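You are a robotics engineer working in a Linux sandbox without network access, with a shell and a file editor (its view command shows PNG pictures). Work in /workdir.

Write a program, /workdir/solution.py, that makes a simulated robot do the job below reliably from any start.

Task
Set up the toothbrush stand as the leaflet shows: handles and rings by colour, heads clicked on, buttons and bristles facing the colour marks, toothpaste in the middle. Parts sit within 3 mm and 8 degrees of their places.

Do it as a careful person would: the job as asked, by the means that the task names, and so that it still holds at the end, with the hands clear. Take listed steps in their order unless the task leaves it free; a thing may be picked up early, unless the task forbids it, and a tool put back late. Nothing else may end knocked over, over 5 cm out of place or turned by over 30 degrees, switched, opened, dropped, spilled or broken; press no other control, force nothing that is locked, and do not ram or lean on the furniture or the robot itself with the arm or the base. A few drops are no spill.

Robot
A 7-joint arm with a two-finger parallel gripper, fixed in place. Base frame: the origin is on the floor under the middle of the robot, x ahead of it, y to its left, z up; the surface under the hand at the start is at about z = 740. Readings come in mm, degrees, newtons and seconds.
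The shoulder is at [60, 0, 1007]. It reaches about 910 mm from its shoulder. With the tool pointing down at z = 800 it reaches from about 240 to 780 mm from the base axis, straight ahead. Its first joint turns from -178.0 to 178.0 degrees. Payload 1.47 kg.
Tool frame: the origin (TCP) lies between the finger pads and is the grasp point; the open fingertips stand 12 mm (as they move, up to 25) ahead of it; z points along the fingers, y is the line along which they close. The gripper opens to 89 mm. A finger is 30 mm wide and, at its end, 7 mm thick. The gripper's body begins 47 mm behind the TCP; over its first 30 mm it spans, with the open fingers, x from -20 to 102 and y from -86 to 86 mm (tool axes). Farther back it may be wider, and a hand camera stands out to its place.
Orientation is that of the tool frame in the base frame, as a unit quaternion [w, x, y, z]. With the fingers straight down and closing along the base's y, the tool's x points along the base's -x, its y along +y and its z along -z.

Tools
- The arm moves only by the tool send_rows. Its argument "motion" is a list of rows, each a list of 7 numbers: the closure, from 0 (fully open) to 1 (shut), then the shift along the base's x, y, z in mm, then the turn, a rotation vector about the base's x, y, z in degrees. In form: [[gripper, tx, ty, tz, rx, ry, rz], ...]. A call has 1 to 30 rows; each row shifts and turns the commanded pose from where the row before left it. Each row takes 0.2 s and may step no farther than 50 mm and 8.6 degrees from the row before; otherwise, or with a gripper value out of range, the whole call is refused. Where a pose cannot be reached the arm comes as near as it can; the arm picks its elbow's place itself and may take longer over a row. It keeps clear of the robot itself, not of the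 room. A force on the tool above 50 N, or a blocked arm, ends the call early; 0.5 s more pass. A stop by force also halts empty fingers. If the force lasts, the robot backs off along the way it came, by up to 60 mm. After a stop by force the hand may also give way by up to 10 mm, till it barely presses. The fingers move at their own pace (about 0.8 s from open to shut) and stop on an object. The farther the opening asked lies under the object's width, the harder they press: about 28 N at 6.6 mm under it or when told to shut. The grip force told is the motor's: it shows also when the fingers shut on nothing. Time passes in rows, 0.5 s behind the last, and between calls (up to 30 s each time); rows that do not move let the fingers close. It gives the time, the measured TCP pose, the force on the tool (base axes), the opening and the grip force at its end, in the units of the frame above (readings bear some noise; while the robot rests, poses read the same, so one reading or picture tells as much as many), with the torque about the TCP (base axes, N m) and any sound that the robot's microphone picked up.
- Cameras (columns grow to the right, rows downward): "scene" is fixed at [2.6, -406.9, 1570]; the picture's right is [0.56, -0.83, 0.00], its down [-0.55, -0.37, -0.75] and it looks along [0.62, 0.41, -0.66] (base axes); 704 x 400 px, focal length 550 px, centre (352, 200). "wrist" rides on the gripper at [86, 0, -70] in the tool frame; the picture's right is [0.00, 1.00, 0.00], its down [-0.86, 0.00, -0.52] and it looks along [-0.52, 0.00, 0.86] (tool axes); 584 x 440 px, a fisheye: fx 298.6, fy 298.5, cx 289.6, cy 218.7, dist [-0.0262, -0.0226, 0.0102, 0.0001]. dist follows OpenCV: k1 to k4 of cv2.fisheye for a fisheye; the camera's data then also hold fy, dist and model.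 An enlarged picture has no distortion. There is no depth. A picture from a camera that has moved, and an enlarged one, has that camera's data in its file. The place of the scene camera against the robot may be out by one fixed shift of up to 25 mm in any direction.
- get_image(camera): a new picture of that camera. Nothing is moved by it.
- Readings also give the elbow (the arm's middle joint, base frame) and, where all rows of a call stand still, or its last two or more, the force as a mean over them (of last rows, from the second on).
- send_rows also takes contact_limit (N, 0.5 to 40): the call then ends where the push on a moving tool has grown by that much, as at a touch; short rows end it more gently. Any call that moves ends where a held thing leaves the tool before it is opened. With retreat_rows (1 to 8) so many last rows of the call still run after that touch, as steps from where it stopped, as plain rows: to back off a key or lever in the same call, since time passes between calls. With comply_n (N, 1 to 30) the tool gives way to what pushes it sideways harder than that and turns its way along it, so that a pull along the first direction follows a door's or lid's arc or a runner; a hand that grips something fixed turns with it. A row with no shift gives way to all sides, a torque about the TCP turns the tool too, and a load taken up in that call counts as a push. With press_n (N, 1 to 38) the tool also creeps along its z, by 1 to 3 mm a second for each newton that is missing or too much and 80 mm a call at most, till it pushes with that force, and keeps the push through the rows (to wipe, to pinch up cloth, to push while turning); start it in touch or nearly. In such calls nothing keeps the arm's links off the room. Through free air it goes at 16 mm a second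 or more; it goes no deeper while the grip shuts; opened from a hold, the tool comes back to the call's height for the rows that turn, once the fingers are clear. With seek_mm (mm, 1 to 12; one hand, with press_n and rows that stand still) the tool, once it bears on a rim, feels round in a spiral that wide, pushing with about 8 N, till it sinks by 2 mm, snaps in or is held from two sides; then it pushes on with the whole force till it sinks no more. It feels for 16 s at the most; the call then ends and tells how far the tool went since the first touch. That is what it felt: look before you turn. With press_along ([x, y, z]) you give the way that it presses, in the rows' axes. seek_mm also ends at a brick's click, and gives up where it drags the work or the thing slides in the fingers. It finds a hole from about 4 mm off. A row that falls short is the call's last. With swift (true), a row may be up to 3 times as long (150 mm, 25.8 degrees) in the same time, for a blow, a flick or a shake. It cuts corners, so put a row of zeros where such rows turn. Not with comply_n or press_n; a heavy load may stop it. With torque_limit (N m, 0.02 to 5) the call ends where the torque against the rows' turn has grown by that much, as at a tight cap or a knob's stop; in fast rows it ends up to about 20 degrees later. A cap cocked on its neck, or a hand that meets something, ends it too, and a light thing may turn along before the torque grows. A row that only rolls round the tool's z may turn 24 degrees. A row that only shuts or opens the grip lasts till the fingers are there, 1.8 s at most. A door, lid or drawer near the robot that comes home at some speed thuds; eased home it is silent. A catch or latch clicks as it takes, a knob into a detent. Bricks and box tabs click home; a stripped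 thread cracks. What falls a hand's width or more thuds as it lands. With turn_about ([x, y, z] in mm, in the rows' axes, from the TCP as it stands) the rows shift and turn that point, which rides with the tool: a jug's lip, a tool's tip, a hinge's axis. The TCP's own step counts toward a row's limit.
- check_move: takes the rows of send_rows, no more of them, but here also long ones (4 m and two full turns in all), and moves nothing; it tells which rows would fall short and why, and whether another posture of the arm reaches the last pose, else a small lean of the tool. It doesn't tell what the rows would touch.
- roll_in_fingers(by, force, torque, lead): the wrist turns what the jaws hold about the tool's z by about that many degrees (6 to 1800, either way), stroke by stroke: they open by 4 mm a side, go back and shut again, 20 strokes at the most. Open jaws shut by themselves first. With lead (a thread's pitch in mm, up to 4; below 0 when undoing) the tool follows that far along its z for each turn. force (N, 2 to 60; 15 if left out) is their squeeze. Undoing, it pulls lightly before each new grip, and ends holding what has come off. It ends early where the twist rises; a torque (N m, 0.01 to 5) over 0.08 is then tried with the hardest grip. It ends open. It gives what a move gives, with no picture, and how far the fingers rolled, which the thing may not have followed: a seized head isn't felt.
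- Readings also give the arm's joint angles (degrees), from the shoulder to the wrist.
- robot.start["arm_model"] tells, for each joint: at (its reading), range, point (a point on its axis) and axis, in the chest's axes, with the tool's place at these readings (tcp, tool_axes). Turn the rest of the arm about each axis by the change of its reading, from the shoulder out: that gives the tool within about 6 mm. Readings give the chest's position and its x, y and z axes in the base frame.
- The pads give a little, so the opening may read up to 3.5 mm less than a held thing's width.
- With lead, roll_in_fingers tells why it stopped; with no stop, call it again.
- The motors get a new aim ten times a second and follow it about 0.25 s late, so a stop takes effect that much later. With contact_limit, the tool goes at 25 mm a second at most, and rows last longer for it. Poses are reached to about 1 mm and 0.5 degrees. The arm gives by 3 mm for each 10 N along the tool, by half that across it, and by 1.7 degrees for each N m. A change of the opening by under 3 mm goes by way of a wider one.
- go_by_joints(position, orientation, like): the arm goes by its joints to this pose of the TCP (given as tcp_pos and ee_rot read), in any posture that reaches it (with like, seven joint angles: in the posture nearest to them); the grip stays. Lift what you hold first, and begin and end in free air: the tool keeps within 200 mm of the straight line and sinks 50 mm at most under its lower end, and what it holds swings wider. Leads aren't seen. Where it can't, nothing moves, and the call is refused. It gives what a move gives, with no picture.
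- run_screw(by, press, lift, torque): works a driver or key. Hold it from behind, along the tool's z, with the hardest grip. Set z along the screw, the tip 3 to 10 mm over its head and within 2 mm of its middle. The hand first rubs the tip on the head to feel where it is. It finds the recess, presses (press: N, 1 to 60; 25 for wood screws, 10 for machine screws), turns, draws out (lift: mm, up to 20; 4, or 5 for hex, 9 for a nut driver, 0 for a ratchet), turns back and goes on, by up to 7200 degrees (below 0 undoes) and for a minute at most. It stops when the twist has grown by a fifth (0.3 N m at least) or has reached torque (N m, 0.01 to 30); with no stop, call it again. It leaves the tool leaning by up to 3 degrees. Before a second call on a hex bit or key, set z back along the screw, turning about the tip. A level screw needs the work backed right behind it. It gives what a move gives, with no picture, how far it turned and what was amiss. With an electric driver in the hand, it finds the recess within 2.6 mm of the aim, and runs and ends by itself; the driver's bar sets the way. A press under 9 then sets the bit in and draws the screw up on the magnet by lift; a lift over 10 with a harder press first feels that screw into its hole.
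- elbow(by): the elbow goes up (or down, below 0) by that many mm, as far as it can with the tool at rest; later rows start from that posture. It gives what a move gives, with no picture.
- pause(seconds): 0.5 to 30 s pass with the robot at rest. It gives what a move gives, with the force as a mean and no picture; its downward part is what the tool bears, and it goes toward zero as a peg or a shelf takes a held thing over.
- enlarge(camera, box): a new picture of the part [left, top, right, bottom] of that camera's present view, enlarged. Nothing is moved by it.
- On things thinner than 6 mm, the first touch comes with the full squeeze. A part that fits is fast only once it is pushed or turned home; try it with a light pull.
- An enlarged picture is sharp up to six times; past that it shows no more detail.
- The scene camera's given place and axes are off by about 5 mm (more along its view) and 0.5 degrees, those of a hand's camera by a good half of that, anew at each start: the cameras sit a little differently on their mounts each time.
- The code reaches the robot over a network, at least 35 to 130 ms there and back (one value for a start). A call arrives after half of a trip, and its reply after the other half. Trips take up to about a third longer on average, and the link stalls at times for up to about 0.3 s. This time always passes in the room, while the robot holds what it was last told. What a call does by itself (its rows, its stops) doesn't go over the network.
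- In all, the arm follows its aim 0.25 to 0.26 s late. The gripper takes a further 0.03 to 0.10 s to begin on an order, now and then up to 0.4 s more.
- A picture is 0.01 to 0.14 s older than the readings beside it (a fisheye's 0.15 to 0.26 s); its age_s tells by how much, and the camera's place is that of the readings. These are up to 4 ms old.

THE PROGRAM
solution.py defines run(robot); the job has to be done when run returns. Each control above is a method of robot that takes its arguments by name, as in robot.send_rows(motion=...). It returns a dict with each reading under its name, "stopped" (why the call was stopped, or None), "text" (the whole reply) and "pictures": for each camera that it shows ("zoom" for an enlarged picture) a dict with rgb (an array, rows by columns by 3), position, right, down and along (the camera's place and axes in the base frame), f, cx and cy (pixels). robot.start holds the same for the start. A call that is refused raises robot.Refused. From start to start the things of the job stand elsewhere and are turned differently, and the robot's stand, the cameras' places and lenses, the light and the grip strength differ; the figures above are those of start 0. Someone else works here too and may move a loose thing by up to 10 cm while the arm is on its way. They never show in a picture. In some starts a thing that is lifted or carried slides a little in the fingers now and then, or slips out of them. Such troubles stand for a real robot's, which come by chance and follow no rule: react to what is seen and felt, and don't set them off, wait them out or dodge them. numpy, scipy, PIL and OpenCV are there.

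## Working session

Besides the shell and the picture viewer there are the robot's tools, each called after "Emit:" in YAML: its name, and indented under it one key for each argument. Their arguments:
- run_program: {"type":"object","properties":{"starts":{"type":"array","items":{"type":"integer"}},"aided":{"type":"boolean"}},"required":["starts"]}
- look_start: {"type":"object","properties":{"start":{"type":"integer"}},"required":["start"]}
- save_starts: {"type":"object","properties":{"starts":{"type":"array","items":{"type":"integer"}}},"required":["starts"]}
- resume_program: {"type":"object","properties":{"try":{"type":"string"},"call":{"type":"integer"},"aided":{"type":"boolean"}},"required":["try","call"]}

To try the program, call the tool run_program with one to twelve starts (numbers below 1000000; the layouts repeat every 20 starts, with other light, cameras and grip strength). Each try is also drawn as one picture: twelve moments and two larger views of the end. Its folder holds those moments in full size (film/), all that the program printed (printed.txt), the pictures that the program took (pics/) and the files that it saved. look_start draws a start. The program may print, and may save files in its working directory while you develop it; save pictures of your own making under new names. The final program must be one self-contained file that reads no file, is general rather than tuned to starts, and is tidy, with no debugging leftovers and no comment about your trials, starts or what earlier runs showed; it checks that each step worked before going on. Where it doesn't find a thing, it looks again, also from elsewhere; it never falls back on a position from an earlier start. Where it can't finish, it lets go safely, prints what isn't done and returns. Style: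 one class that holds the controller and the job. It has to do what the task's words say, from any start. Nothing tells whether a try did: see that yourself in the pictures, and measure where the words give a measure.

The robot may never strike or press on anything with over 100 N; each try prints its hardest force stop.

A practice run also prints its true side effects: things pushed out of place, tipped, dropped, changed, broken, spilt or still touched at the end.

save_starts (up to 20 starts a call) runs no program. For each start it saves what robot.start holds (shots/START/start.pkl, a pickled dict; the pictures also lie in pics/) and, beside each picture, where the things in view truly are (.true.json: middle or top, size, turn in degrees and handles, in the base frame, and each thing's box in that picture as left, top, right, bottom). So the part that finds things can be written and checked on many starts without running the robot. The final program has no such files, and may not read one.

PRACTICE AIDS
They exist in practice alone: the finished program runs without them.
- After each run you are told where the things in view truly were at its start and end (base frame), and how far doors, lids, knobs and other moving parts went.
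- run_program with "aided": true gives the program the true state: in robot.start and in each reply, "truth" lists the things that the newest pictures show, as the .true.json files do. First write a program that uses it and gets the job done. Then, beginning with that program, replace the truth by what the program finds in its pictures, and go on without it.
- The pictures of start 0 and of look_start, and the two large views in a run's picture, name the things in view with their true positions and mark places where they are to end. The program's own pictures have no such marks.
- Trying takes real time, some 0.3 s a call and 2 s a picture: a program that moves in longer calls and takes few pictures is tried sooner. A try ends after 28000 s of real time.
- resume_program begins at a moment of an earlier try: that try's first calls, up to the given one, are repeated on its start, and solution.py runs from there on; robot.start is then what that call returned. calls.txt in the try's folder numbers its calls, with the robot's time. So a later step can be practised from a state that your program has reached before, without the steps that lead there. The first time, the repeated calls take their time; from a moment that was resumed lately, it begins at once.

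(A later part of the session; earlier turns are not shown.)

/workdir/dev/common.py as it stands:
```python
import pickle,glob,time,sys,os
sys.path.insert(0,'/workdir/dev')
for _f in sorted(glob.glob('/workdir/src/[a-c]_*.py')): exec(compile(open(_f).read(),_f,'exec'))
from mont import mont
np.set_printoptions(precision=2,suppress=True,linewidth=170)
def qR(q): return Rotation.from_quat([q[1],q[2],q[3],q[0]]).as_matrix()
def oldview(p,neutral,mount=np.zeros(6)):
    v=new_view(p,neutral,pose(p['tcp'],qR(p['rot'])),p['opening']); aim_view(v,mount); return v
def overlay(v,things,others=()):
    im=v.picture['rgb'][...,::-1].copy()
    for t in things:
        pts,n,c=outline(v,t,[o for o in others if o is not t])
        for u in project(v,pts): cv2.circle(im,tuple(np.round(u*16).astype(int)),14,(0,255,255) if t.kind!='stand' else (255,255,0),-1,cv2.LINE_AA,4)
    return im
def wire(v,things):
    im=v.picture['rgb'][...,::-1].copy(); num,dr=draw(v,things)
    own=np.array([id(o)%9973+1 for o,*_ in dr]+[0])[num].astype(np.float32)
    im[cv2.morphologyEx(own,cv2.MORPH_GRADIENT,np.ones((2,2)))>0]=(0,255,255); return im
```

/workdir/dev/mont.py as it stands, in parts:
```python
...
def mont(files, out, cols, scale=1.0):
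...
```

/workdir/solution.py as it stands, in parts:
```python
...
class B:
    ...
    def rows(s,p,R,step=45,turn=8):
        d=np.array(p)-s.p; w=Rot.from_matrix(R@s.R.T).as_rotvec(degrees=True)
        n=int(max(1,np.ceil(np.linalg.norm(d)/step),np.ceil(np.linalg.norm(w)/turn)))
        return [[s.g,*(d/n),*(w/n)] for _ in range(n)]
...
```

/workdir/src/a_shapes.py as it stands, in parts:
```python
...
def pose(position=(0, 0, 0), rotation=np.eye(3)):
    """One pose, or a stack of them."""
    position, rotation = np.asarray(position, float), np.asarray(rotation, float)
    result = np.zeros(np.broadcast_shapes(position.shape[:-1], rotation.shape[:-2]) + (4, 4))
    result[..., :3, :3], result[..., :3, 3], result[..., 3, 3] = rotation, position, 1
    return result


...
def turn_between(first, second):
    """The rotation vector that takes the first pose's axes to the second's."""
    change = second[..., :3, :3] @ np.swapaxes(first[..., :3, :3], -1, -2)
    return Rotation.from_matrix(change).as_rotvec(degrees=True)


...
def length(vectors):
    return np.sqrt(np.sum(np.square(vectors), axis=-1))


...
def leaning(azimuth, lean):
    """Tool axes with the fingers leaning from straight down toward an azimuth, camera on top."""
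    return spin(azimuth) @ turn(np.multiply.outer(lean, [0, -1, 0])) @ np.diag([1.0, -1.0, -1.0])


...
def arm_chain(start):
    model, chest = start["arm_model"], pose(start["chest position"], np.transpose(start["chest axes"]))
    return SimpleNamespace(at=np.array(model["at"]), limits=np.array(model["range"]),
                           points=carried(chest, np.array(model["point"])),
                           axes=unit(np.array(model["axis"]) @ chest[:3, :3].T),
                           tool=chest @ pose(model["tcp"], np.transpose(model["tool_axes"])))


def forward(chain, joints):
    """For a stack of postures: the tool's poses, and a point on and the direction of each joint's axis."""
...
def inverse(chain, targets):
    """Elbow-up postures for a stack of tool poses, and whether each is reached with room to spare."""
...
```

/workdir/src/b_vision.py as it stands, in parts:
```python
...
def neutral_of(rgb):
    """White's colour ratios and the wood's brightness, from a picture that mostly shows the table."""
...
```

```bash
cd /workdir; cat dev/lib0.py; cat solution.py | head -80; ls runs; cat start0/pics/000_wrist.json; cat shots/0/pics/*scene.true.json | head -80
```

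```text
import numpy as np, pickle, time, cv2
from scipy.spatial.transform import Rotation as Rot
def qR(q): return Rot.from_quat([q[1],q[2],q[3],q[0]]).as_matrix()
def Rq(R):
    q=Rot.from_matrix(R).as_quat(); return [q[3],q[0],q[1],q[2]]
def Rz(a): return Rot.from_euler('z',a,degrees=True).as_matrix()
def Ry(a): return Rot.from_euler('y',a,degrees=True).as_matrix()
def tool(az,lean): return Rz(az)@Ry(-lean)@np.diag([1.,-1,-1])
class B:
    def __init__(s,robot):
        s.r=robot; s.last=robot.start; s.g=0.; s.log=[]; s.sync()
    def sync(s):
        s.p=np.array(s.last['tcp_pos']); s.R=qR(s.last['ee_rot'])
    def rows(s,p,R,step=45,turn=8):
        d=np.array(p)-s.p; w=Rot.from_matrix(R@s.R.T).as_rotvec(degrees=True)
        n=int(max(1,np.ceil(np.linalg.norm(d)/step),np.ceil(np.linalg.norm(w)/turn)))
        return [[s.g,*(d/n),*(w/n)] for _ in range(n)]
    def go(s,p=None,R=None,step=45,turn=8,v=True,**k):
        p=s.p if p is None else np.array(p,float); R=s.R if R is None else R
        rows=[[float(x) for x in r] for r in s.rows(p,R,step,turn)]
        t=time.time()
        for i in range(0,len(rows),30):
            s.last=s.r.send_rows(motion=rows[i:i+30],**k)
            if s.last['stopped']: break
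        s.p=p; s.R=R
        L=s.last
        if v: print('go',np.round(p,1),'err',np.round(np.array(L['tcp_pos'])-p,2),np.round(Rot.from_matrix(qR(L['ee_rot'])@R.T).as_rotvec(degrees=True),2),'F',L['force'],'T',L['wrist_torque'],'op',L['opening'],L['grasp_force'],'q',L['joint angles'],'t',L['clock'],'real %.1f'%(time.time()-t),L['stopped'],L.get('sound'))
        if L['stopped']: print(L['text']); s.sync()
        return L
    def grip(s,w):
        s.g=float(np.clip(1-w/89.,0,1)); s.last=s.r.send_rows(motion=[[s.g,0,0,0,0,0,0]])
        print('grip',w,s.last['opening'],s.last['grasp_force'],s.last['force'],s.last['tcp_pos'],s.last['clock'])
    def keep(s,r,cam,tag):
        p=dict(r['pictures'][cam]); p['tag']=tag; p['tcp']=s.last['tcp_pos']; p['rot']=s.last['ee_rot']; p['q']=s.last['joint angles']; p['opening']=s.last['opening']; p['truth']=r.get('truth')
        s.log.append(p); return p
    def shot(s,cam='wrist',tag=''):
        p=s.keep(s.r.get_image(camera=cam),cam,tag); setattr(s,cam,p); return p
    def zoom(s,P,size,cam='wrist',tag=''):
        if cam=='wrist':
            R=qR(s.last['ee_rot']); c=np.array(s.last['tcp_pos'])+R@[86,0,-70]; A=np.array([[0,1,0],[-.856,0,-.517],[-.517,0,.856]])@R.T
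            v=A@(np.array(P)-c); th=np.arctan2(np.hypot(v[0],v[1]),v[2]); u=np.array([289.6,218.7])+298.6*th*(1-.0262*th**2-.0226*th**4+.0102*th**6)*v[:2]/np.hypot(v[0],v[1])
            h=max(36.7,298.6*size/2/np.linalg.norm(v)); w=h*584/440; W,H=584,440
        else:
            p=s.r.start['pictures']['scene']; v=np.array([p['right'],p['down'],p['along']])@(np.array(P)-p['position']); u=np.array([p['cx'],p['cy']])+p['f']*v[:2]/v[2]
            h=max(33.3,p['f']*size/2/v[2]); w=h*704/400; W,H=704,400
        u=np.clip(u,[w,h],[W-w,H-h])
        box=[float(u[0]-w),float(u[1]-h),float(u[0]+w),float(u[1]+h)]
        p=s.keep(s.r.enlarge(camera=cam,box=box),'zoom',tag); p['box']=box; p['cam']=cam
        return p
    def save(s,name='log.pkl'): pickle.dump(s.log,open(name,'wb'))
class Kin:
    def __init__(s,start):
        m=start['arm_model']; o=np.array(start['chest position']); A=np.array(start['chest axes']).T
        s.at=np.radians(m['at']); s.lim=np.radians(m['range']); s.pt=np.array(m['point'])@A.T+o; s.ax=np.array(m['axis'])@A.T
        s.ax/=np.linalg.norm(s.ax,axis=1)[:,None]; s.p=A@m['tcp']+o; s.R=A@np.array(m['tool_axes']).T
    def fk(s,q):
        R=np.eye(3); t=np.zeros(3); P=[];W=[]
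        for i in range(7):
            P.append(R@s.pt[i]+t); W.append(R@s.ax[i])
            E=cv2.Rodrigues(s.ax[i]*(q[i]-s.at[i]))[0]
            t=R@(s.pt[i]-E@s.pt[i])+t; R=R@E
        return R@s.p+t,R@s.R,np.array(P),np.array(W)
    def ik(s,p,R,q=None):
        az=np.arctan2(p[1],p[0]-60)
        q=np.array([az,.2,0,2,0,.6,0.]) if q is None else np.radians(q)
        for k in range(100):
            a,B_,P,W=s.fk(q); e=np.r_[p-a,300*cv2.Rodrigues(R@B_.T)[0].ravel()]
            J=np.r_[np.cross(W,a-P).T,300*W.T]; Ji=J.T@np.linalg.inv(J@J.T+100*np.eye(6))
            z=np.zeros(7); z[2]=-q[2]*.5 if k<70 else 0
            d=Ji@e+(np.eye(7)-Ji@J)@z; q=np.clip(q+d*min(1,.3/(1e-9+np.abs(d).max())),s.lim[:,0],s.lim[:,1])
        return np.degrees(q),np.linalg.norm(e)
def jump(b,p,R):
    q,e=b.k.ik(np.array(p,float),R); t=time.time()
    b.last=L=b.r.go_by_joints(position=[float(v) for v in p],orientation=[float(v) for v in Rq(R)],like=[float(v) for v in q]); b.p=np.array(p,float); b.R=R
    print('jump',np.round(p,1),'ik',q.round(),round(e,1),'got',L['joint angles'],'err',np.round(np.array(L['tcp_pos'])-p,2),'t',L['clock'],'real %.1f'%(time.time()-t),L['stopped'])
def truth(b,name,near=None):
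    r=b.r.get_image(camera='wrist'); b.keep(r,'wrist','t'); T=[t for t in r['truth'] if name in t['name']]
    if not T:
        r=b.r.get_image(camera='scene'); T=[t for t in r['truth'] if name in t['name']]
    if near is not None: T.sort(key=lambda t:np.linalg.norm(np.array(t['centre'][:2])-near[:2]))
    print('  TRUTH',T[0] if T else None); return T[0] if T else None
def fine(b,P,tol=.35):
    b.go(P,v=False)
    for i in range(12):
        e=np.array(b.last['tcp_pos'])-P
        if np.linalg.norm(e[:2])<tol and abs(e[2])<.7: break
        b.go(b.p-e*.4,v=False)
    print('  fine',i,e.round(1))
def down(b,dz,lim=4,step=2):
    b.go(b.p-[0,0,dz],step=step,contact_limit=lim,v=False); L=b.last
    print('  down',L['tcp_pos'],L['force'],L['wrist_torque'],L['opening'],L['stopped'],[l for l in L['text'].split('\n') if 'sound' in l or 'hear' in l])
import numpy as np, pickle, time, cv2
from scipy.spatial.transform import Rotation as Rot
def qR(q): return Rot.from_quat([q[1],q[2],q[3],q[0]]).as_matrix()
def Rq(R):
    q=Rot.from_matrix(R).as_quat(); return [q[3],q[0],q[1],q[2]]
def Rz(a): return Rot.from_euler('z',a,degrees=True).as_matrix()
def Ry(a): return Rot.from_euler('y',a,degrees=True).as_matrix()
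def tool(az,lean): return Rz(az)@Ry(-lean)@np.diag([1.,-1,-1])
class B:
    def __init__(s,robot):
        s.r=robot; s.last=robot.start; s.g=0.; s.log=[]; s.sync()
    def sync(s):
        s.p=np.array(s.last['tcp_pos']); s.R=qR(s.last['ee_rot'])
    def rows(s,p,R,step=45,turn=8):
        d=np.array(p)-s.p; w=Rot.from_matrix(R@s.R.T).as_rotvec(degrees=True)
        n=int(max(1,np.ceil(np.linalg.norm(d)/step),np.ceil(np.linalg.norm(w)/turn)))
        return [[s.g,*(d/n),*(w/n)] for _ in range(n)]
    def go(s,p=None,R=None,step=45,turn=8,v=True,**k):
        p=s.p if p is None else np.array(p,float); R=s.R if R is None else R
        rows=[[float(x) for x in r] for r in s.rows(p,R,step,turn)]
        t=time.time()
        for i in range(0,len(rows),30):
            s.last=s.r.send_rows(motion=rows[i:i+30],**k)
            if s.last['stopped']: break
        s.p=p; s.R=R
        L=s.last
        if v: print('go',np.round(p,1),'err',np.round(np.array(L['tcp_pos'])-p,2),np.round(Rot.from_matrix(qR(L['ee_rot'])@R.T).as_rotvec(degrees=True),2),'F',L['force'],'T',L['wrist_torque'],'op',L['opening'],L['grasp_force'],'q',L['joint angles'],'t',L['clock'],'real %.1f'%(time.time()-t),L['stopped'],L.get('sound'))
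        if L['stopped']: print(L['text']); s.sync()
        return L
    def grip(s,w):
        s.g=float(np.clip(1-w/89.,0,1)); s.last=s.r.send_rows(motion=[[s.g,0,0,0,0,0,0]])
        print('grip',w,s.last['opening'],s.last['grasp_force'],s.last['force'],s.last['tcp_pos'],s.last['clock'])
    def keep(s,r,cam,tag):
        p=dict(r['pictures'][cam]); p['tag']=tag; p['tcp']=s.last['tcp_pos']; p['rot']=s.last['ee_rot']; p['q']=s.last['joint angles']; p['opening']=s.last['opening']; p['truth']=r.get('truth')
        s.log.append(p); return p
    def shot(s,cam='wrist',tag=''):
        p=s.keep(s.r.get_image(camera=cam),cam,tag); setattr(s,cam,p); return p
    def zoom(s,P,size,cam='wrist',tag=''):
        if cam=='wrist':
            R=qR(s.last['ee_rot']); c=np.array(s.last['tcp_pos'])+R@[86,0,-70]; A=np.array([[0,1,0],[-.856,0,-.517],[-.517,0,.856]])@R.T
            v=A@(np.array(P)-c); th=np.arctan2(np.hypot(v[0],v[1]),v[2]); u=np.array([289.6,218.7])+298.6*th*(1-.0262*th**2-.0226*th**4+.0102*th**6)*v[:2]/np.hypot(v[0],v[1])
            h=max(36.7,298.6*size/2/np.linalg.norm(v)); w=h*584/440; W,H=584,440
        else:
            p=s.r.start['pictures']['scene']; v=np.array([p['right'],p['down'],p['along']])@(np.array(P)-p['position']); u=np.array([p['cx'],p['cy']])+p['f']*v[:2]/v[2]
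            h=max(33.3,p['f']*size/2/v[2]); w=h*704/400; W,H=704,400
        u=np.clip(u,[w,h],[W-w,H-h])
        box=[float(u[0]-w),float(u[1]-h),float(u[0]+w),float(u[1]+h)]
        p=s.keep(s.r.enlarge(camera=cam,box=box),'zoom',tag); p['box']=box; p['cam']=cam
        return p
    def save(s,name='log.pkl'): pickle.dump(s.log,open(name,'wb'))
class Kin:
    def __init__(s,start):
        m=start['arm_model']; o=np.array(start['chest position']); A=np.array(start['chest axes']).T
        s.at=np.radians(m['at']); s.lim=np.radians(m['range']); s.pt=np.array(m['point'])@A.T+o; s.ax=np.array(m['axis'])@A.T
        s.ax/=np.linalg.norm(s.ax,axis=1)[:,None]; s.p=A@m['tcp']+o; s.R=A@np.array(m['tool_axes']).T
    def fk(s,q):
        R=np.eye(3); t=np.zeros(3); P=[];W=[]
        for i in range(7):
            P.append(R@s.pt[i]+t); W.append(R@s.ax[i])
            E=cv2.Rodrigues(s.ax[i]*(q[i]-s.at[i]))[0]
            t=R@(s.pt[i]-E@s.pt[i])+t; R=R@E
        return R@s.p+t,R@s.R,np.array(P),np.array(W)
    def ik(s,p,R,q=None):
        az=np.arctan2(p[1],p[0]-60)
        q=np.array([az,.2,0,2,0,.6,0.]) if q is None else np.radians(q)
        for k in range(100):
            a,B_,P,W=s.fk(q); e=np.r_[p-a,300*cv2.Rodrigues(R@B_.T)[0].ravel()]
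            J=np.r_[np.cross(W,a-P).T,300*W.T]; Ji=J.T@np.linalg.inv(J@J.T+100*np.eye(6))
            z=np.zeros(7); z[2]=-q[2]*.5 if k<70 else 0
            d=Ji@e+(np.eye(7)-Ji@J)@z; q=np.clip(q+d*min(1,.3/(1e-9+np.abs(d).max())),s.lim[:,0],s.lim[:,1])
        return np.degrees(q),np.linalg.norm(e)
def jump(b,p,R):
    q,e=b.k.ik(np.array(p,float),R); t=time.time()
    b.last=L=b.r.go_by_joints(position=[float(v) for v in p],orientation=[float(v) for v in Rq(R)],like=[float(v) for v in q]); b.p=np.array(p,float); b.R=R
    print('jump',np.round(p,1),'ik',q.round(),round(e,1),'got',L['joint angles'],'err',np.round(np.array(L['tcp_pos'])-p,2),'t',L['clock'],'real %.1f'%(time.time()-t),L['stopped'])
def truth(b,name,near=None):
    r=b.r.get_image(camera='wrist'); b.keep(r,'wrist','t'); T=[t for t in r['truth'] if name in t['name']]
    if not T:
        r=b.r.get_image(camera='scene'); T=[t for t in r['truth'] if name in t['name']]
    if near is not None: T.sort(key=lambda t:np.linalg.norm(np.array(t['centre'][:2])-near[:2]))
002_start0
003_start0
004_start0
005_start0
006_start0
007_start0
008_start0
009_start20
009_start21
009_start22
009_start23
009_start24
009_start25
009_start26
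009_start27
009_start28
009_start29
{"position": [321.4, 223.5, 1126.9], "right": [-0.0008, 1.0, 0.0014], "down": [0.8559, 0.0001, 0.5172], "along": [0.5172, 0.0017, -0.8559], "f": 298.6, "cx": 289.6, "cy": 218.7, "fy": 298.5, "dist": [-0.0262, -0.0226, 0.0102, 0.0001], "model": "fisheye", "age_s": 0.238}{"time_s": 0.0, "things": [{"name": "toothbrush stand", "centre": [666.0, 187.0, 766.0], "size": [320.0, 90.0, 52.0], "yaw": -29.0, "tilt": 0, "foot_top_z": [740.0, 792.0], "box": [210, 183, 361, 261]}, {"name": "toothpaste dispenser", "centre": [602.0, -242.0, 811.0], "size": [36.0, 36.0, 142.0], "yaw": 50.0, "tilt": 0, "foot_top_z": [740.0, 882.0], "box": [442, 280, 473, 344]}, {"name": "red toothbrush handle", "centre": [739.0, 458.0, 824.0], "size": [27.0, 27.0, 168.0], "yaw": -73.0, "tilt": 0, "foot_top_z": [740.0, 907.0], "box": [207, 107, 226, 168]}, {"name": "red ring", "centre": [538.0, -133.0, 744.0], "size": [20.0, 20.0, 9.0], "yaw": 160.0, "tilt": 0, "foot_top_z": [740.0, 749.0], "box": [377, 326, 388, 337]}, {"name": "teal toothbrush handle", "centre": [575.0, 412.0, 824.0], "size": [27.0, 27.0, 168.0], "yaw": -91.0, "tilt": 0, "foot_top_z": [740.0, 907.0], "box": [168, 150, 191, 212]}, {"name": "teal ring", "centre": [565.0, 38.0, 744.0], "size": [20.0, 20.0, 9.0], "yaw": 109.0, "tilt": 0, "foot_top_z": [740.0, 749.0], "box": [310, 276, 320, 287]}, {"name": "purple toothbrush handle", "centre": [606.0, 495.0, 824.0], "size": [27.0, 27.0, 168.0], "yaw": -146.0, "tilt": 0, "foot_top_z": [740.0, 907.0], "box": [153, 147, 173, 192]}, {"name": "purple ring", "centre": [606.0, -98.0, 744.0], "size": [20.0, 20.0, 9.0], "yaw": 86.0, "tilt": 0, "foot_top_z": [740.0, 749.0], "box": [380, 293, 391, 304]}, {"name": "orange toothbrush handle", "centre": [638.0, 369.0, 824.0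], "size": [27.0, 27.0, 168.0], "yaw": -89.0, "tilt": 0, "foot_top_z": [740.0, 907.0], "box": [203, 141, 224, 204]}, {"name": "orange ring", "centre": [455.0, 88.0, 744.0], "size": [20.0, 20.0, 9.0], "yaw": 97.0, "tilt": 0, "foot_top_z": [740.0, 749.0], "box": [253, 302, 264, 313]}, {"name": "brush head", "centre": [717.0, 9.0, 786.0], "size": [14.0, 18.0, 72.0], "yaw": -78.0, "tilt": 0, "foot_top_z": [750.0, 822.0], "box": [365, 213, 373, 241]}, {"name": "brush head", "centre": [727.0, -36.0, 786.0], "size": [14.0, 18.0, 72.0], "yaw": -78.0, "tilt": 0, "foot_top_z": [750.0, 822.0], "box": [386, 219, 395, 247]}, {"name": "brush head", "centre": [737.0, -81.0, 786.0], "size": [14.0, 18.0, 72.0], "yaw": -78.0, "tilt": 0, "foot_top_z": [750.0, 822.0], "box": [408, 224, 417, 253]}, {"name": "brush head", "centre": [747.0, -125.0, 786.0], "size": [14.0, 18.0, 72.0], "yaw": -78.0, "tilt": 0, "foot_top_z": [750.0, 822.0], "box": [429, 230, 439, 259]}]}
```

View /workdir/start0/pics/000_scene.png

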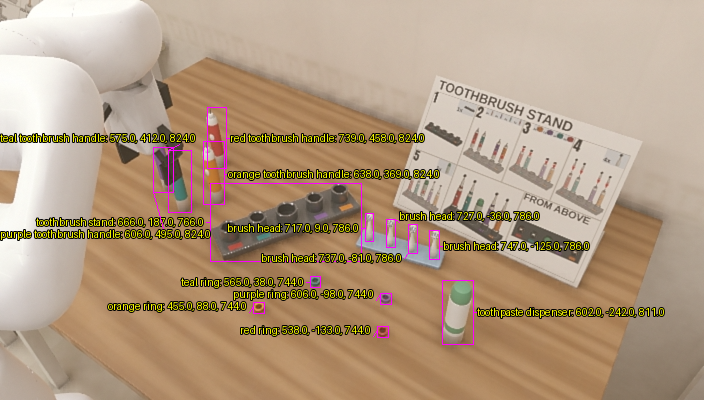

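```bash
cd /workdir; cat dev/mont.py; tail -25 solution.py; python -c "
import pickle,glob
for f in sorted(glob.glob('runs/00[3468]*/log.pkl')):
    L=pickle.load(open(f,'rb')); print(f,len(L),[ (i,p['tag'],'z' if 'box' in p else 'w') for i,p in enumerate(L) if p['tag']!='t'])
"
```

```text
import sys, cv2, numpy as np
def mont(files, out, cols, scale=1.0):
    ims=[cv2.imread(f) if isinstance(f,str) else f for f in files]
    if scale!=1: ims=[cv2.resize(i,None,fx=scale,fy=scale,interpolation=cv2.INTER_AREA if scale<1 else cv2.INTER_CUBIC) for i in ims]
    h=max(i.shape[0] for i in ims); w=max(i.shape[1] for i in ims)
    rows=(len(ims)+cols-1)//cols
    M=np.zeros((rows*h,cols*w,3),np.uint8)
    for k,i in enumerate(ims):
        M[k//cols*h:k//cols*h+i.shape[0],k%cols*w:k%cols*w+i.shape[1]]=i
    cv2.imwrite(out,M)
if __name__=='__main__':
    mont(sys.argv[4:],sys.argv[1],int(sys.argv[2]),float(sys.argv[3]))
        r=b.r.get_image(camera='scene'); T=[t for t in r['truth'] if name in t['name']]
    if near is not None: T.sort(key=lambda t:np.linalg.norm(np.array(t['centre'][:2])-near[:2]))
    print('  TRUTH',T[0] if T else None); return T[0] if T else None
def fine(b,P,tol=.35):
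    b.go(P,v=False)
    for i in range(12):
        e=np.array(b.last['tcp_pos'])-P
        if np.linalg.norm(e[:2])<tol and abs(e[2])<.7: break
        b.go(b.p-e*.4,v=False)
    print('  fine',i,e.round(1))
def down(b,dz,lim=4,step=2):
    b.go(b.p-[0,0,dz],step=step,contact_limit=lim,v=False); L=b.last
    print('  down',L['tcp_pos'],L['force'],L['wrist_torque'],L['opening'],L['stopped'],[l for l in L['text'].split('\n') if 'sound' in l or 'hear' in l])
import builtins
def run(robot):
    b=B(robot); b.k=Kin(robot.start)
    f=open('log.txt','w'); globals()['print']=lambda *a: builtins.print(*a,file=f,flush=True)
    b.go([b.p[0],b.p[1],1100])
    for i,az in enumerate((30,0,-30)):
        P=[60+540*np.cos(np.radians(az)),540*np.sin(np.radians(az)),1060]
        if i==0: jump(b,P,tool(az,45))
        else: b.go(P,tool(az,45))
        b.last=robot.pause(seconds=.6); b.shot(tag='survey')
    b.shot('scene',tag='scene')
    b.save()
runs/003_start0/log.pkl 13 [(0, 'home', 'w'), (1, '', 'w'), (2, '', 'z'), (3, '', 'z'), (4, '', 'z'), (5, '', 'z'), (6, '', 'z'), (7, 'a', 'w'), (8, 'stand', 'z'), (9, 'a', 'w'), (10, 'stand', 'z'), (11, 'stand', 'z'), (12, '', 'w')]
runs/004_start0/log.pkl 50 [(0, 'handle', 'z'), (1, 'handle', 'z'), (2, 'handle', 'z'), (3, 'handle', 'z'), (4, 'head', 'z'), (5, 'head', 'z'), (6, 'paste', 'z'), (7, 'ring', 'z'), (8, 'ring', 'z'), (9, 'cal0', 'z'), (10, 'cal1', 'z'), (11, 'cal2', 'z'), (12, 'cal0', 'z'), (13, 'cal1', 'z'), (14, 'cal2', 'z'), (15, 'cal0', 'z'), (16, 'cal1', 'z'), (17, 'cal2', 'z'), (18, 'cal0', 'z'), (19, 'cal1', 'z'), (20, 'cal2', 'z'), (21, 'cal0', 'z'), (22, 'cal1', 'z'), (23, 'cal2', 'z'), (24, 'cal0', 'z'), (25, 'cal1', 'z'), (26, 'cal2', 'z'), (27, 'cal0', 'z'), (28, 'cal1', 'z'), (29, 'cal2', 'z'), (30, 'cal0', 'z'), (31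, 'cal1', 'z'), (32, 'cal2', 'z'), (33, 'cal0', 'z'), (34, 'cal1', 'z'), (35, 'cal2', 'z'), (36, 'cal0', 'z'), (37, 'cal1', 'z'), (38, 'cal2', 'z'), (39, 'cal0', 'z'), (40, 'cal1', 'z'), (41, 'cal2', 'z'), (42, 'cal0', 'z'), (43, 'cal1', 'z'), (44, 'cal2', 'z'), (45, 'cal0', 'z'), (46, 'cal1', 'z'), (47, 'cal2', 'z'), (48, 'headtop', 'z'), (49, 'handletop', 'z')]
runs/006_start0/log.pkl 30 [(0, '', 'z'), (1, '', 'z'), (4, '', 'z'), (7, '', 'z'), (8, '', 'z'), (9, '', 'z'), (10, '', 'z'), (12, '', 'z'), (13, '', 'z'), (14, '', 'z'), (16, '', 'z'), (17, '', 'z'), (18, '', 'z'), (20, '', 'z'), (21, '', 'z'), (22, '', 'z'), (23, '', 'z'), (25, '', 'z')]
runs/008_start0/log.pkl 18 [(0, 'hand0', 'z'), (1, 'hand0', 'z'), (2, 'arm', 'w'), (3, 'hand1', 'z'), (4, 'hand1', 'z'), (5, 'arm', 'w'), (6, 'hand2', 'z'), (7, 'hand2', 'z'), (8, 'arm', 'w'), (9, 'hand3', 'z'), (10, 'hand3', 'z'), (11, 'arm', 'w'), (12, 'head', 'z'), (13, 'head', 'z'), (14, 'held', 'z'), (16, 'headside', 'z'), (17, 'headside', 'z')]
```

```bash
cd /workdir; cat > dev/t2.py <<'E'
exec(open('/workdir/dev/common.py').read())
L3=pickle.load(open('runs/003_start0/log.pkl','rb')); L4=pickle.load(open('runs/004_start0/log.pkl','rb'))
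nt=neutral_of(L3[1]['rgb']); print(nt)
mount=np.zeros(6)
for i in (2,3,4,5,6,8,10,11): print(i,L3[i]['tcp'],L3[i]['rot'],L3[i]['f'],L3[i]['rgb'].shape,L3[i]['cam'])
mont([L3[i]['rgb'][...,::-1] for i in (2,3,4,8,10,11)]+[L4[i]['rgb'][...,::-1] for i in (0,1,4,6,7,9)],'view/a.png',6,.45)
E
python dev/t2.py
```

```text
[-0.07  0.12  4.85]
2 [499.7, -1.0, 999.5] [-0.001, 0.966, -0.257, 0.001] 1236.2 (400, 704, 3) scene
3 [499.7, -1.1, 999.5] [-0.001, 0.966, -0.257, 0.001] 1236.2 (400, 704, 3) scene
4 [499.9, 0.1, 1000.0] [-0.001, 0.866, 0.5, 0.0] 1236.2 (400, 704, 3) scene
5 [499.9, 0.1, 1000.0] [-0.001, 0.866, 0.5, 0.0] 1236.2 (400, 704, 3) scene
6 [499.9, 0.1, 1000.0] [-0.001, 0.866, 0.5, 0.0] 723.9 (400, 704, 3) scene
8 [558.6, 150.5, 1050.4] [-0.049, 0.916, 0.119, 0.38] 617.7 (584, 584, 3) wrist
10 [640.2, 188.3, 999.9] [-0.048, 0.916, 0.119, 0.38] 1366.0 (584, 584, 3) wrist
11 [640.2, 188.3, 999.9] [-0.048, 0.916, 0.119, 0.38] 1376.2 (584, 584, 3) wrist
```

View /workdir/view/a.png

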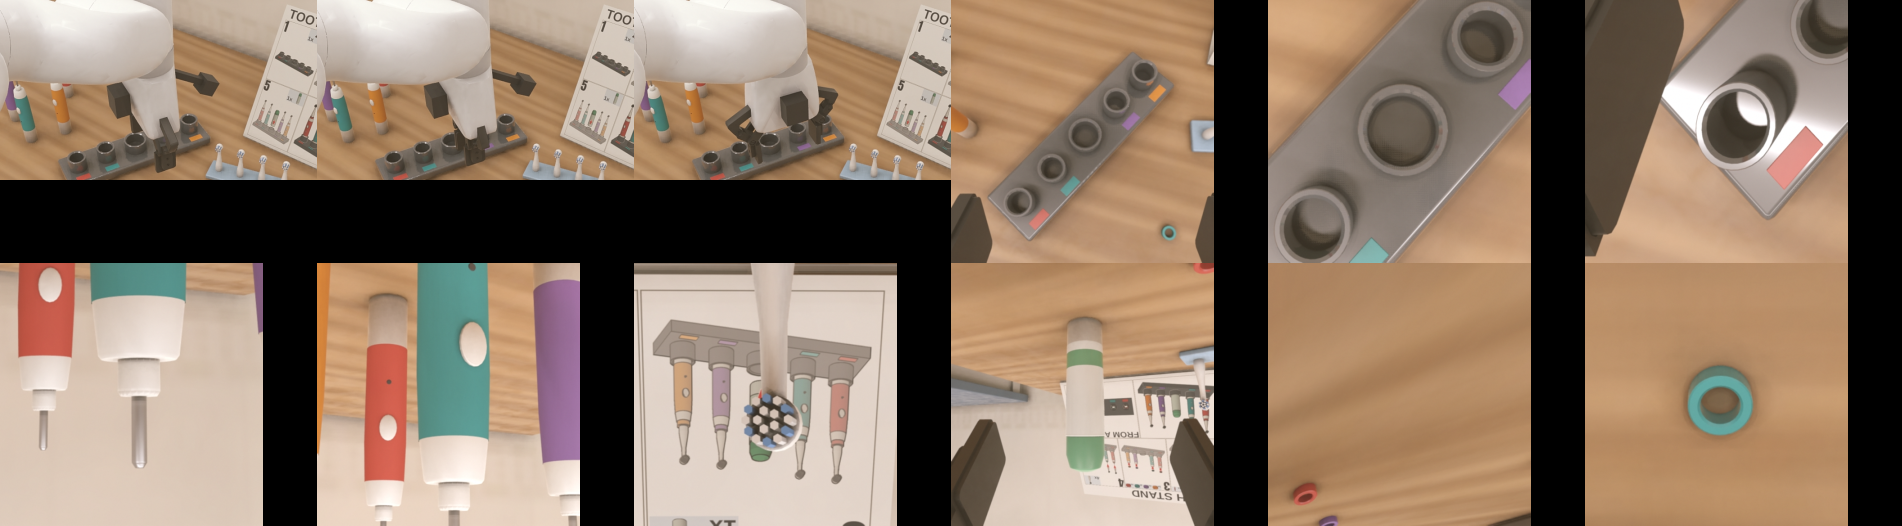

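```bash
cd /workdir; cat > dev/t2.py <<'E'
exec(open('/workdir/dev/common.py').read())
ims=[]
for d in sorted(glob.glob('runs/009_*')):
    L=pickle.load(open(d+'/log.pkl','rb'))[:3]
    nt=[neutral_of(p['rgb']) for p in L]; print(d[-2:],*nt,np.median(L[1]['rgb'][100:250,150:430].reshape(-1,3),axis=0))
    if d[-2:] in('25','21','23'): ims.append(L[1]['rgb'][...,::-1])
for s in range(20):
    p=pickle.load(open(f'shots/{s}/start.pkl','rb'))['pictures']['wrist']['rgb']; print(s,np.median(p[60:250,150:430].reshape(-1,3),axis=0),end='; ')
mont(ims,'view/a.png',3,1)
E
python dev/t2.py
```

```text
20 [ 0.02 -0.05  5.18] [ 0.02 -0.05  5.19] [ 0.01 -0.04  5.19] [172. 142. 106.]
21 [ 0.03 -0.05  5.11] [ 0.03 -0.06  5.06] [ 0.03 -0.05  5.06] [151. 119.  88.]
22 [ 0.03 -0.05  5.14] [ 0.04 -0.06  5.11] [ 0.03 -0.05  5.15] [160. 126.  91.]
23 [ 0.02 -0.04  5.2 ] [ 0.02 -0.04  5.18] [ 0.01 -0.03  5.2 ] [169. 137. 102.]
24 [ 0.01 -0.05  5.21] [ 0.01 -0.06  5.15] [ 0.   -0.04  5.18] [167. 134.  99.]
25 [ 0.02 -0.04  5.48] [ 0.02 -0.04  5.46] [ 0.02 -0.04  5.51] [223. 181. 138.]
26 [ 0.08 -0.12  5.06] [ 0.08 -0.13  5.13] [ 0.07 -0.11  5.22] [161. 123.  84.]
27 [ 0.05 -0.06  5.28] [ 0.05 -0.06  5.27] [ 0.05 -0.05  5.21] [186. 147. 107.]
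28 [ 0.06 -0.08  5.33] [ 0.06 -0.09  5.19] [ 0.05 -0.07  5.17] [172. 132.  94.]
29 [0.02 0.02 5.1 ] [0.02 0.01 5.12] [0.01 0.02 5.18] [160. 128. 100.]
0 [188. 146. 109.]; 1 [157. 129.  98.]; 2 [177. 138. 103.]; 3 [164. 144. 115.]; 4 [172. 134.  95.]; 5 [171. 134.  95.]; 6 [157. 121.  88.]; 7 [169. 133.  99.]; 8 [179. 142. 106.]; 9 [152. 123.  96.]; 10 [165. 127.  90.]; 11 [182. 152. 113.]; 12 [179. 149. 117.]; 13 [152. 123.  91.]; 14 [147. 121.  90.]; 15 [202. 167. 129.]; 16 [165. 129.  97.]; 17 [170. 131.  93.]; 18 [175. 134. 100.]; 19 [156. 131. 100.]; 
```

View /workdir/view/a.png

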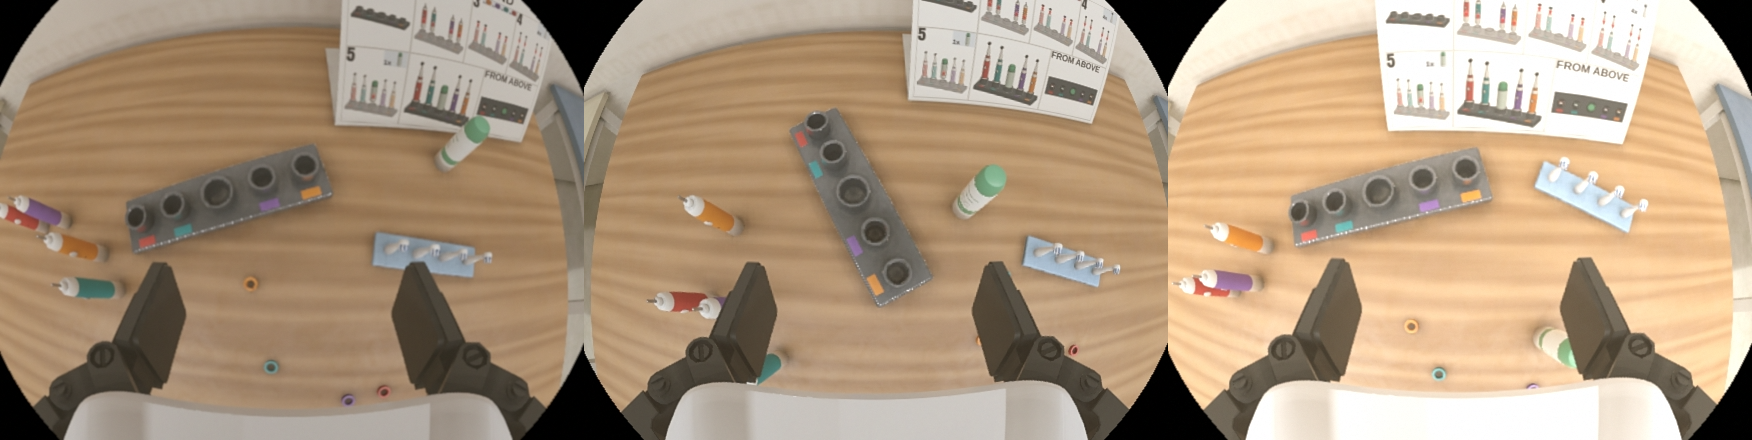

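```bash
cd /workdir; df -h . | tail -1; ls runs/009_start20 runs/009_start20/pics runs/008_start0/pics | head -40; cat runs/009_start20/calls.txt | cut -c1-150; cat > dev/t2.py <<'E'
exec(open('/workdir/dev/common.py').read())
st=pickle.load(open('shots/0/start.pkl','rb')); print([k for k in st]); ch=arm_chain(st); print(ch.limits.tolist())
print(forward(ch,np.array([st['joint angles']]))[0][0], st['tcp_pos'])
az=np.arange(-180,180,15.)
for z in (760,850,920,1000):
  for lean in (15,30,45,60,85):
    out=[]
    for r in (400,480,560,640,720,800,860):
        t=time.time(); T=pose([60+r,0,z],leaning(az,lean+0*az)); q,ok=inverse(ch,T); ok2=ok&(q[:,5]>8)
        out.append('%d:%s/%s'%(r,int(np.abs(az[ok]).max()) if ok.any() else '-',('%d..%d'%(np.abs(az[ok2]).min(),np.abs(az[ok2]).max())) if ok2.any() else '-'))
    print(z,lean,*out)
print(time.time()-t)
E
python dev/t2.py
```

```text
/dev/vda        252G  1.7G   80G   2% /
runs/008_start0/pics:
000_scene.json
000_scene.png
000_wrist.json
000_wrist.png
004_zoom.json
004_zoom.png
007_zoom.json
007_zoom.png
008_scene.json
008_scene.png
011_zoom.json
011_zoom.png
014_zoom.json
014_zoom.png
015_scene.json
015_scene.png
019_zoom.json
019_zoom.png
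021_zoom.json
021_zoom.png
022_scene.json
022_scene.png
025_zoom.json
025_zoom.png
028_zoom.json
028_zoom.png
029_scene.json
029_scene.png
034_zoom.json
034_zoom.png
036_zoom.json
036_zoom.png
048_zoom.json
048_zoom.png
058_wrist.json
058_wrist.png
066_zoom.json
066_zoom.png
067_zoom.json
1 1.3 s send_rows
2 5.0 s go_by_joints
3 6.2 s pause
4 6.3 s get_image
5 8.5 s send_rows
6 9.7 s pause
7 10.0 s get_image
8 12.0 s send_rows
9 13.2 s pause
10 13.2 s get_image
11 13.3 s get_image
['stopped', 'text', 'clock', 'tcp_pos', 'ee_rot', 'force', 'wrist_torque', 'opening', 'grasp_force', 'joint angles', 'elbow', 'chest position', 'chest axes', 'pictures', 'arm_model']
[[-175.0, 175.0], [-116.0, 118.0], [-175.0, 175.0], [-3.0, 181.0], [-175.0, 175.0], [-95.0, 178.0], [-175.0, 175.0]]
[[  -1.     -0.     -0.    408.  ]
 [  -0.      1.     -0.    223.51]
 [   0.     -0.     -1.   1057.22]
 [   0.      0.      0.      1.  ]] [408.2, 223.2, 1057.4]
760 15 400:150/30..150 480:150/15..150 560:150/0..150 640:165/0..165 720:75/0..75 800:-/- 860:-/-
760 30 400:150/30..150 480:150/30..150 560:150/30..150 640:120/30..120 720:75/0..75 800:30/0..30 860:-/-
760 45 400:150/30..150 480:150/30..150 560:135/45..135 640:105/45..105 720:75/30..75 800:45/30..45 860:-/-
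760 60 400:150/60..150 480:150/30..150 560:120/30..120 640:90/45..90 720:75/45..75 800:45/30..45 860:15/-
760 85 400:150/90..150 480:120/60..120 560:90/45..90 640:75/30..75 720:60/45..60 800:45/30..45 860:-/-
850 15 400:150/0..150 480:150/0..150 560:150/0..150 640:165/0..165 720:75/0..75 800:-/- 860:-/-
850 30 400:150/30..150 480:150/30..150 560:150/15..150 640:120/0..120 720:75/0..75 800:30/0..30 860:-/-
850 45 400:150/15..150 480:150/15..150 560:135/30..135 640:105/30..105 720:75/30..75 800:45/15..45 860:15/0..15
850 60 400:150/15..150 480:150/15..150 560:120/30..120 640:90/30..90 720:75/30..75 800:45/30..45 860:30/30..30
850 85 400:165/60..165 480:120/45..120 560:105/30..105 640:90/30..90 720:75/30..75 800:45/30..45 860:30/30..30
920 15 400:150/0..150 480:150/0..150 560:165/0..165 640:135/0..135 720:60/0..60 800:-/- 860:-/-
920 30 400:150/0..150 480:150/0..150 560:165/0..165 640:105/0..105 720:75/0..75 800:30/0..30 860:-/-
920 45 400:150/30..150 480:150/30..150 560:120/30..120 640:90/15..90 720:75/15..75 800:45/0..45 860:15/0..15
920 60 400:150/15..150 480:150/15..150 560:120/15..120 640:90/30..90 720:75/30..75 800:45/30..45 860:30/15..30
920 85 400:165/30..165 480:120/30..120 560:105/30..105 640:90/30..90 720:75/30..75 800:60/30..60 860:30/30..30
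1000 15 400:150/0..150 480:150/0..150 560:165/0..165 640:105/0..105 720:45/0..45 800:-/- 860:-/-
1000 30 400:150/0..150 480:150/0..150 560:135/0..135 640:90/0..90 720:60/0..60 800:15/0..15 860:-/-
1000 45 400:150/0..150 480:165/15..165 560:120/15..120 640:90/15..90 720:75/0..75 800:45/0..45 860:0/0..0
1000 60 400:150/15..150 480:135/15..135 560:105/15..105 640:90/15..90 720:75/15..75 800:45/15..45 860:30/15..30
1000 85 400:165/15..165 480:120/15..120 560:105/15..105 640:90/15..90 720:75/30..75 800:60/30..60 860:30/30..30
0.08018779754638672
```

```bash
cd /workdir; cat src/a_shapes.py > solution.py; cat >> solution.py <<'E'
def run(robot):
    f=open('log.txt','w'); P=lambda *a: print(*a,file=f,flush=True)
    np.set_printoptions(precision=0,suppress=True,linewidth=170)
    ch=arm_chain(robot.start); rng=np.random.default_rng(1)
    def T(c):
        c=np.asarray(c,float); a=np.radians(c[...,0])
        return pose(np.stack([60+c[...,1]*np.cos(a),c[...,1]*np.sin(a),c[...,2]],-1),leaning(c[...,0]+c[...,3],c[...,4]))
    robot.send_rows(motion=[[0,0,0,43,0,0,0]])
    cur=np.array([30,540,1060,0,45.]); q,_=inverse(ch,T([cur])); t=T(cur)
    r=robot.go_by_joints(position=t[:3,3].tolist(),orientation=Rotation.from_matrix(t[:3,:3]).as_quat(scalar_first=True).tolist(),like=q[0].tolist())
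    n=0
    while n<36:
        c=np.array([rng.uniform(-10,40),rng.uniform(400,720),rng.uniform(990,1020),rng.uniform(-130,130),rng.choice([15,30,45,60])])
        if n>=18: c[:3]=rng.uniform(-10,10),rng.uniform(380,440),rng.uniform(850,880)
        if n in(17,18): c=np.array([0,400,1000 if n==17 else 870,0,30.])
        q,ok=inverse(ch,T([c]))
        if not ok[0]: continue
        n+=1
        k=int(np.ceil(max(np.abs(c-cur)@[12/40,1/40,1/40,0,0],(abs(c[0]+c[3]-cur[0]-cur[3])+abs(c[4]-cur[4]))/7,1)))
        path=T(np.linspace(cur,c,k+1)); rows=np.c_[np.zeros(k),np.diff(path[:,:3,3],axis=0),turn_between(path[:-1],path[1:])]
        t0=r['clock']
        if n==5: P(robot.check_move(motion=rows[:30].tolist()))
        for i in range(0,k,30): r=robot.send_rows(motion=rows[i:i+30].tolist())
        m=pose(r['tcp_pos'],Rotation.from_quat(r['ee_rot'],scalar_first=True).as_matrix())
        P(c,'ik',q[0],'got',np.array(r['joint angles']),'e %.1f %.1f'%(length(m[:3,3]-path[-1,:3,3]),length(turn_between(m,path[-1]))),'dt %.1f/%.1f'%(r['clock']-t0,k*.2),r['stopped'] or '')
        cur=c
        if length(m[:3,3]-path[-1,:3,3])>6: P(r['text'][:300]); break
E
```

```text
(no output)
```

Emit:
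run_program:
  starts: [0]

```text
start 0: the program ran to its end; ended at 120 s after 34 calls; force stops 0; side effects: none; picture: runs/010_start0/film.png
truly, at the start (base frame, mm): toothbrush stand middle [666.0, 187.0, 766.0], turned -29.0 degrees; toothpaste dispenser middle [602.0, -242.0, 811.0], turned 50.0 degrees; red toothbrush handle middle [739.0, 458.0, 824.0], turned -73.0 degrees; red ring middle [538.0, -133.0, 744.0], turned 160.0 degrees; teal toothbrush handle middle [575.0, 412.0, 824.0], turned -91.0 degrees; teal ring middle [565.0, 38.0, 744.0], turned 109.0 degrees; purple toothbrush handle middle [606.0, 495.0, 824.0], turned -146.0 degrees; purple ring middle [606.0, -98.0, 744.0], turned 86.0 degrees; orange toothbrush handle middle [638.0, 369.0, 824.0], turned -89.0 degrees; orange ring middle [455.0, 88.0, 744.0], turned 97.0 degrees; brush head middle [717.0, 9.0, 786.0], turned -78.0 degrees; brush head middle [727.0, -36.0, 786.0], turned -78.0 degrees; brush head middle [737.0, -81.0, 786.0], turned -78.0 degrees; brush head middle [747.0, -125.0, 786.0], turned -78.0 degrees
truly, at the end (base frame, mm): toothbrush stand middle [666.0, 187.0, 766.0], turned -29.0 degrees; toothpaste dispenser middle [602.0, -242.0, 811.0], turned 50.0 degrees; red toothbrush handle middle [739.0, 458.0, 824.0], turned -73.0 degrees; red ring middle [538.0, -133.0, 744.0], turned 160.0 degrees; teal toothbrush handle middle [575.0, 412.0, 824.0], turned -91.0 degrees; teal ring middle [565.0, 38.0, 744.0], turned 109.0 degrees; purple toothbrush handle middle [606.0, 495.0, 824.0], turned -146.0 degrees; purple ring middle [606.0, -98.0, 744.0], turned 86.0 degrees; orange toothbrush handle middle [638.0, 369.0, 824.0],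 turned -89.0 degrees; orange ring middle [455.0, 88.0, 744.0], turned 97.0 degrees; brush head middle [717.0, 9.0, 786.0], turned -78.0 degrees; brush head middle [727.0, -36.0, 786.0], turned -78.0 degrees; brush head middle [737.0, -81.0, 786.0], turned -78.0 degrees; brush head middle [747.0, -125.0, 786.0], turned -78.0 degrees; brush head rack middle [734.0, -58.0, 751.0], turned -78.0 degrees
```

```bash
cd /workdir; cat runs/010*/log.txt | cut -c1-400 | sed 's/\.//g;s/  */ /g' 
```

```text
[ 11 665 1002 13 30] ik [ 10 18 0 100 13 34 -23] got [ 19 18 -10 99 18 35 -27] e 27 02 dt 31/22 
[ -9 641 1006 -44 30] ik [ -2 19 -0 95 -30 51 67] got [ 34 24 -44 96 -9 47 54] e 26 02 dt 29/22 
[ 5 545 994 -25 60] ik [ 9 -5 -0 134 -102 25 118] got [ 67 -10 -55 135 -104 33 115] e 31 03 dt 25/18 
[ 0 484 1013 -57 30] ik [ 11 -7 -0 123 -34 57 85] got [ 69 -12 -54 122 -44 63 92] e 14 01 dt 27/20 
{'stopped': None, 'text': 'every row is in reach', 'every row is in reach': '', 'pictures': {}}
[ 39 708 1012 11 30] ik [ 38 26 0 87 10 39 -18] got [ 55 27 -22 86 24 41 -26] e 31 03 dt 45/36 
[ 4 451 1019 4 30] ik [ 3 -25 0 144 5 31 -8] got [ 35 -28 -30 143 -22 33 11] e 30 02 dt 45/36 
[ -8 569 1004 -114 30] ik [ 3 34 -0 66 -25 97 125] got [ 12 34 -15 66 -17 96 120] e 26 03 dt 45/38 
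[ 33 590 998 88 45] ik [ 16 29 0 80 43 86 -114] got [ 15 29 1 81 43 85 -114] e 14 04 dt 88/74 
[ 15 563 1013 -92 45] ik [ 32 25 -0 84 -42 89 116] got [ 23 26 12 83 -46 92 118] e 08 01 dt 67/58 
[ 24 652 996 79 60] ik [ 6 39 0 72 60 85 -112] got [-35 86 99 75 -35 72 -67] e 14 01 dt 67/56 
[ -0 426 1016 94 60] ik [ -27 8 0 112 49 97 -132] got [-91 94 108 115 -32 83 -64] e 14 01 dt 35/28 
[ 14 488 990 38 60] ik [ 1 -13 0 143 87 42 -118] got [-95 71 95 144 -67 18 -9] e 24 02 dt 21/14 
[ 26 667 998 -74 45] ik [ 40 37 -0 70 -47 77 101] got [ 7 52 63 68 -87 100 109] e 19 02 dt 43/34 
[ 30 708 995 -5 45] ik [ 30 22 -0 104 -16 9 19] got [-27 56 81 97 -94 47 56] e 18 00 dt 31/22 
[ 35 535 1008 -124 30] ik [ 45 30 -0 71 -22 100 134] got [ 8 46 66 67 -55 117 152] e 13 03 dt 45/38 
[ 36 665 1017 42 45] ik [ 28 18 0 98 52 43 -82] got [-32 80 100 97 -69 55 -14] e 13 04 dt 60/52 
[ 2 646 996 86 30] ik [ -8 38 0 62 30 84 -101] got [-43 77 102 60 -56 95 -64] e 31 01 dt 31/24 
[ 0 400 1000 0 30] ik [ -0 -35 -0 155 0 31 -0] got [-109 70 126 149 -72 69 50] e 34 03 dt 35/26 
[ 0 400 870 0 30] ik [ -0 -16 -0 165 0 0 -0] got [-108 68 103 157 -96 57 59] e 15 01 dt 15/08 
[ 7 418 874 -18 30] ik [ 4 -12 0 157 -49 9 61] got [-92 61 104 152 -95 63 83] e 27 02 dt 13/06 
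[ -5 384 858 129 15] ik [ -10 1 0 134 13 56 -143] got [-91 82 100 128 -62 92 -85] e 15 02 dt 51/44 
[ -2 420 864 -32 15] ik [ 0 -7 -0 147 -18 28 49] got [-93 52 100 141 -74 65 86] e 16 03 dt 53/46 
[ -3 387 856 -35 30] ik [ -1 -14 -0 158 -59 21 91] got [-103 48 108 155 -90 62 104] e 19 05 dt 13/06 
[ 9 426 874 20 30] ik [ 12 -10 -0 155 51 11 -65] got [-98 62 97 150 -86 42 30] e 16 03 dt 27/20 
[ -8 409 856 49 30] ik [ -16 -7 0 150 54 31 -102] got [-117 75 93 148 -72 50 -14] e 29 01 dt 21/14 
[ 5 412 854 -53 45] ik [ 21 -4 -0 149 -74 43 130] got [-69 47 98 148 -96 86 133] e 06 01 dt 37/30 
[ 5 391 862 90 60] ik [ -23 16 0 128 51 80 -148] got [ -54 55 41 98 -158 -66 51] e 15 03 dt 53/46 
[ 3 422 866 123 15] ik [ -3 6 0 127 14 58 -137] got [ -3 34 -3 90 -166 -66 42] e 18 03 dt 29/22 
[ 5 402 869 -78 15] ik [ 11 -5 -0 141 -22 44 99] got [ 66 95 -110 123 -96 -95 176] e 39 202 dt 61/58 
[ -0 438 859 -126 60] ik [ 18 40 -0 90 -32 103 152] got [ 66 95 -110 123 -96 -94 175] e 510 843 dt 10/30 
clock: 1198
tcp_pos: [4609, 326, 8675]
ee_rot: [0059, 089, -0437, 0119]
force: [-06, -06, -03]
wrist_torque: [001, -002, 002]
opening: 890
grasp_force: 00
joint angles: [663, 948, -1104, 1230, -959, -945, 1754]
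elbow: [2213, 2495, 10006]
out of reach, approached as far as t
```

```bash
cd /workdir; cat > dev/t2.py <<'E'
exec(open('/workdir/dev/common.py').read())
import re
st=pickle.load(open('shots/0/start.pkl','rb')); ch=arm_chain(st)
def T(c):
    c=np.asarray(c,float); a=np.radians(c[...,0])
    return pose(np.stack([60+c[...,1]*np.cos(a),c[...,1]*np.sin(a),c[...,2]],-1),leaning(c[...,0]+c[...,3],c[...,4]))
R=[]
for l in open(glob.glob('runs/010*/log.txt')[0]):
    m=re.findall(r'\[([^\]]*)\]',l)
    if len(m)==3 and 'ik' in l: R.append([np.array(x.split(),float) for x in m])
R=R[:26]
def sim(q,a,b,W,k0):
    n=40
    for t in T(np.linspace(a,b,n+1))[1:]:
        for _ in range(2):
            tools,points,axes=forward(ch,q[None])
            e=np.r_[t[:3,3]-tools[0,:3,3],300*np.radians(turn_between(tools[0],t))]
            J=np.concatenate([np.cross(axes[0],tools[0,:3,3]-points[0]),300*axes[0]],axis=1)
            q=q+np.degrees((W[:,None]*J)@np.linalg.solve(J.T@(W[:,None]*J)+k0*np.eye(6),e))
    return q
for i in range(1,len(R)):
    q=sim(R[i-1][2],R[i-1][0],R[i][0],np.ones(7),1); print((q-R[i][2]).round().astype(int),end=' ')
E
python dev/t2.py
```

```text
[-1 -1  1  0  0 -1  0] [-3  1  3  0  0 -1  1] [ 2 -1 -2  0 -1  1  1] [ 0  0  0  0  1  0 -1] [-1  0  1  0  1  0  0] [ 1  0 -2  1  1  0  1] [-1  0  3  0 -1  0  1] [-1  0  1  0 -1  0  1] [ 0  1  1 -1 -1  2  0] [0 0 0 0 1 0 0] [ 1  0 -1  0  0 -1  0] [-530 -616  812 -593 -636 -287  363] [-1 -1  0  0  1  0  0] [0 0 1 0 0 0 0] [ 0 -1  0 -1  1 -1  0] [-1  0  1  0 -1  0  0] [-1 -1  1 -1  1  0  0] [0 0 0 0 0 0 1] [ 0 -1  1  0  0  0  0] [0 0 1 1 0 0 0] [0 0 1 0 1 0 0] [0 0 0 0 1 1 0] [0 1 0 0 0 1 0] [ 1 -1  0  0  0 -1  1] [0 1 0 0 0 1 0] 
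```

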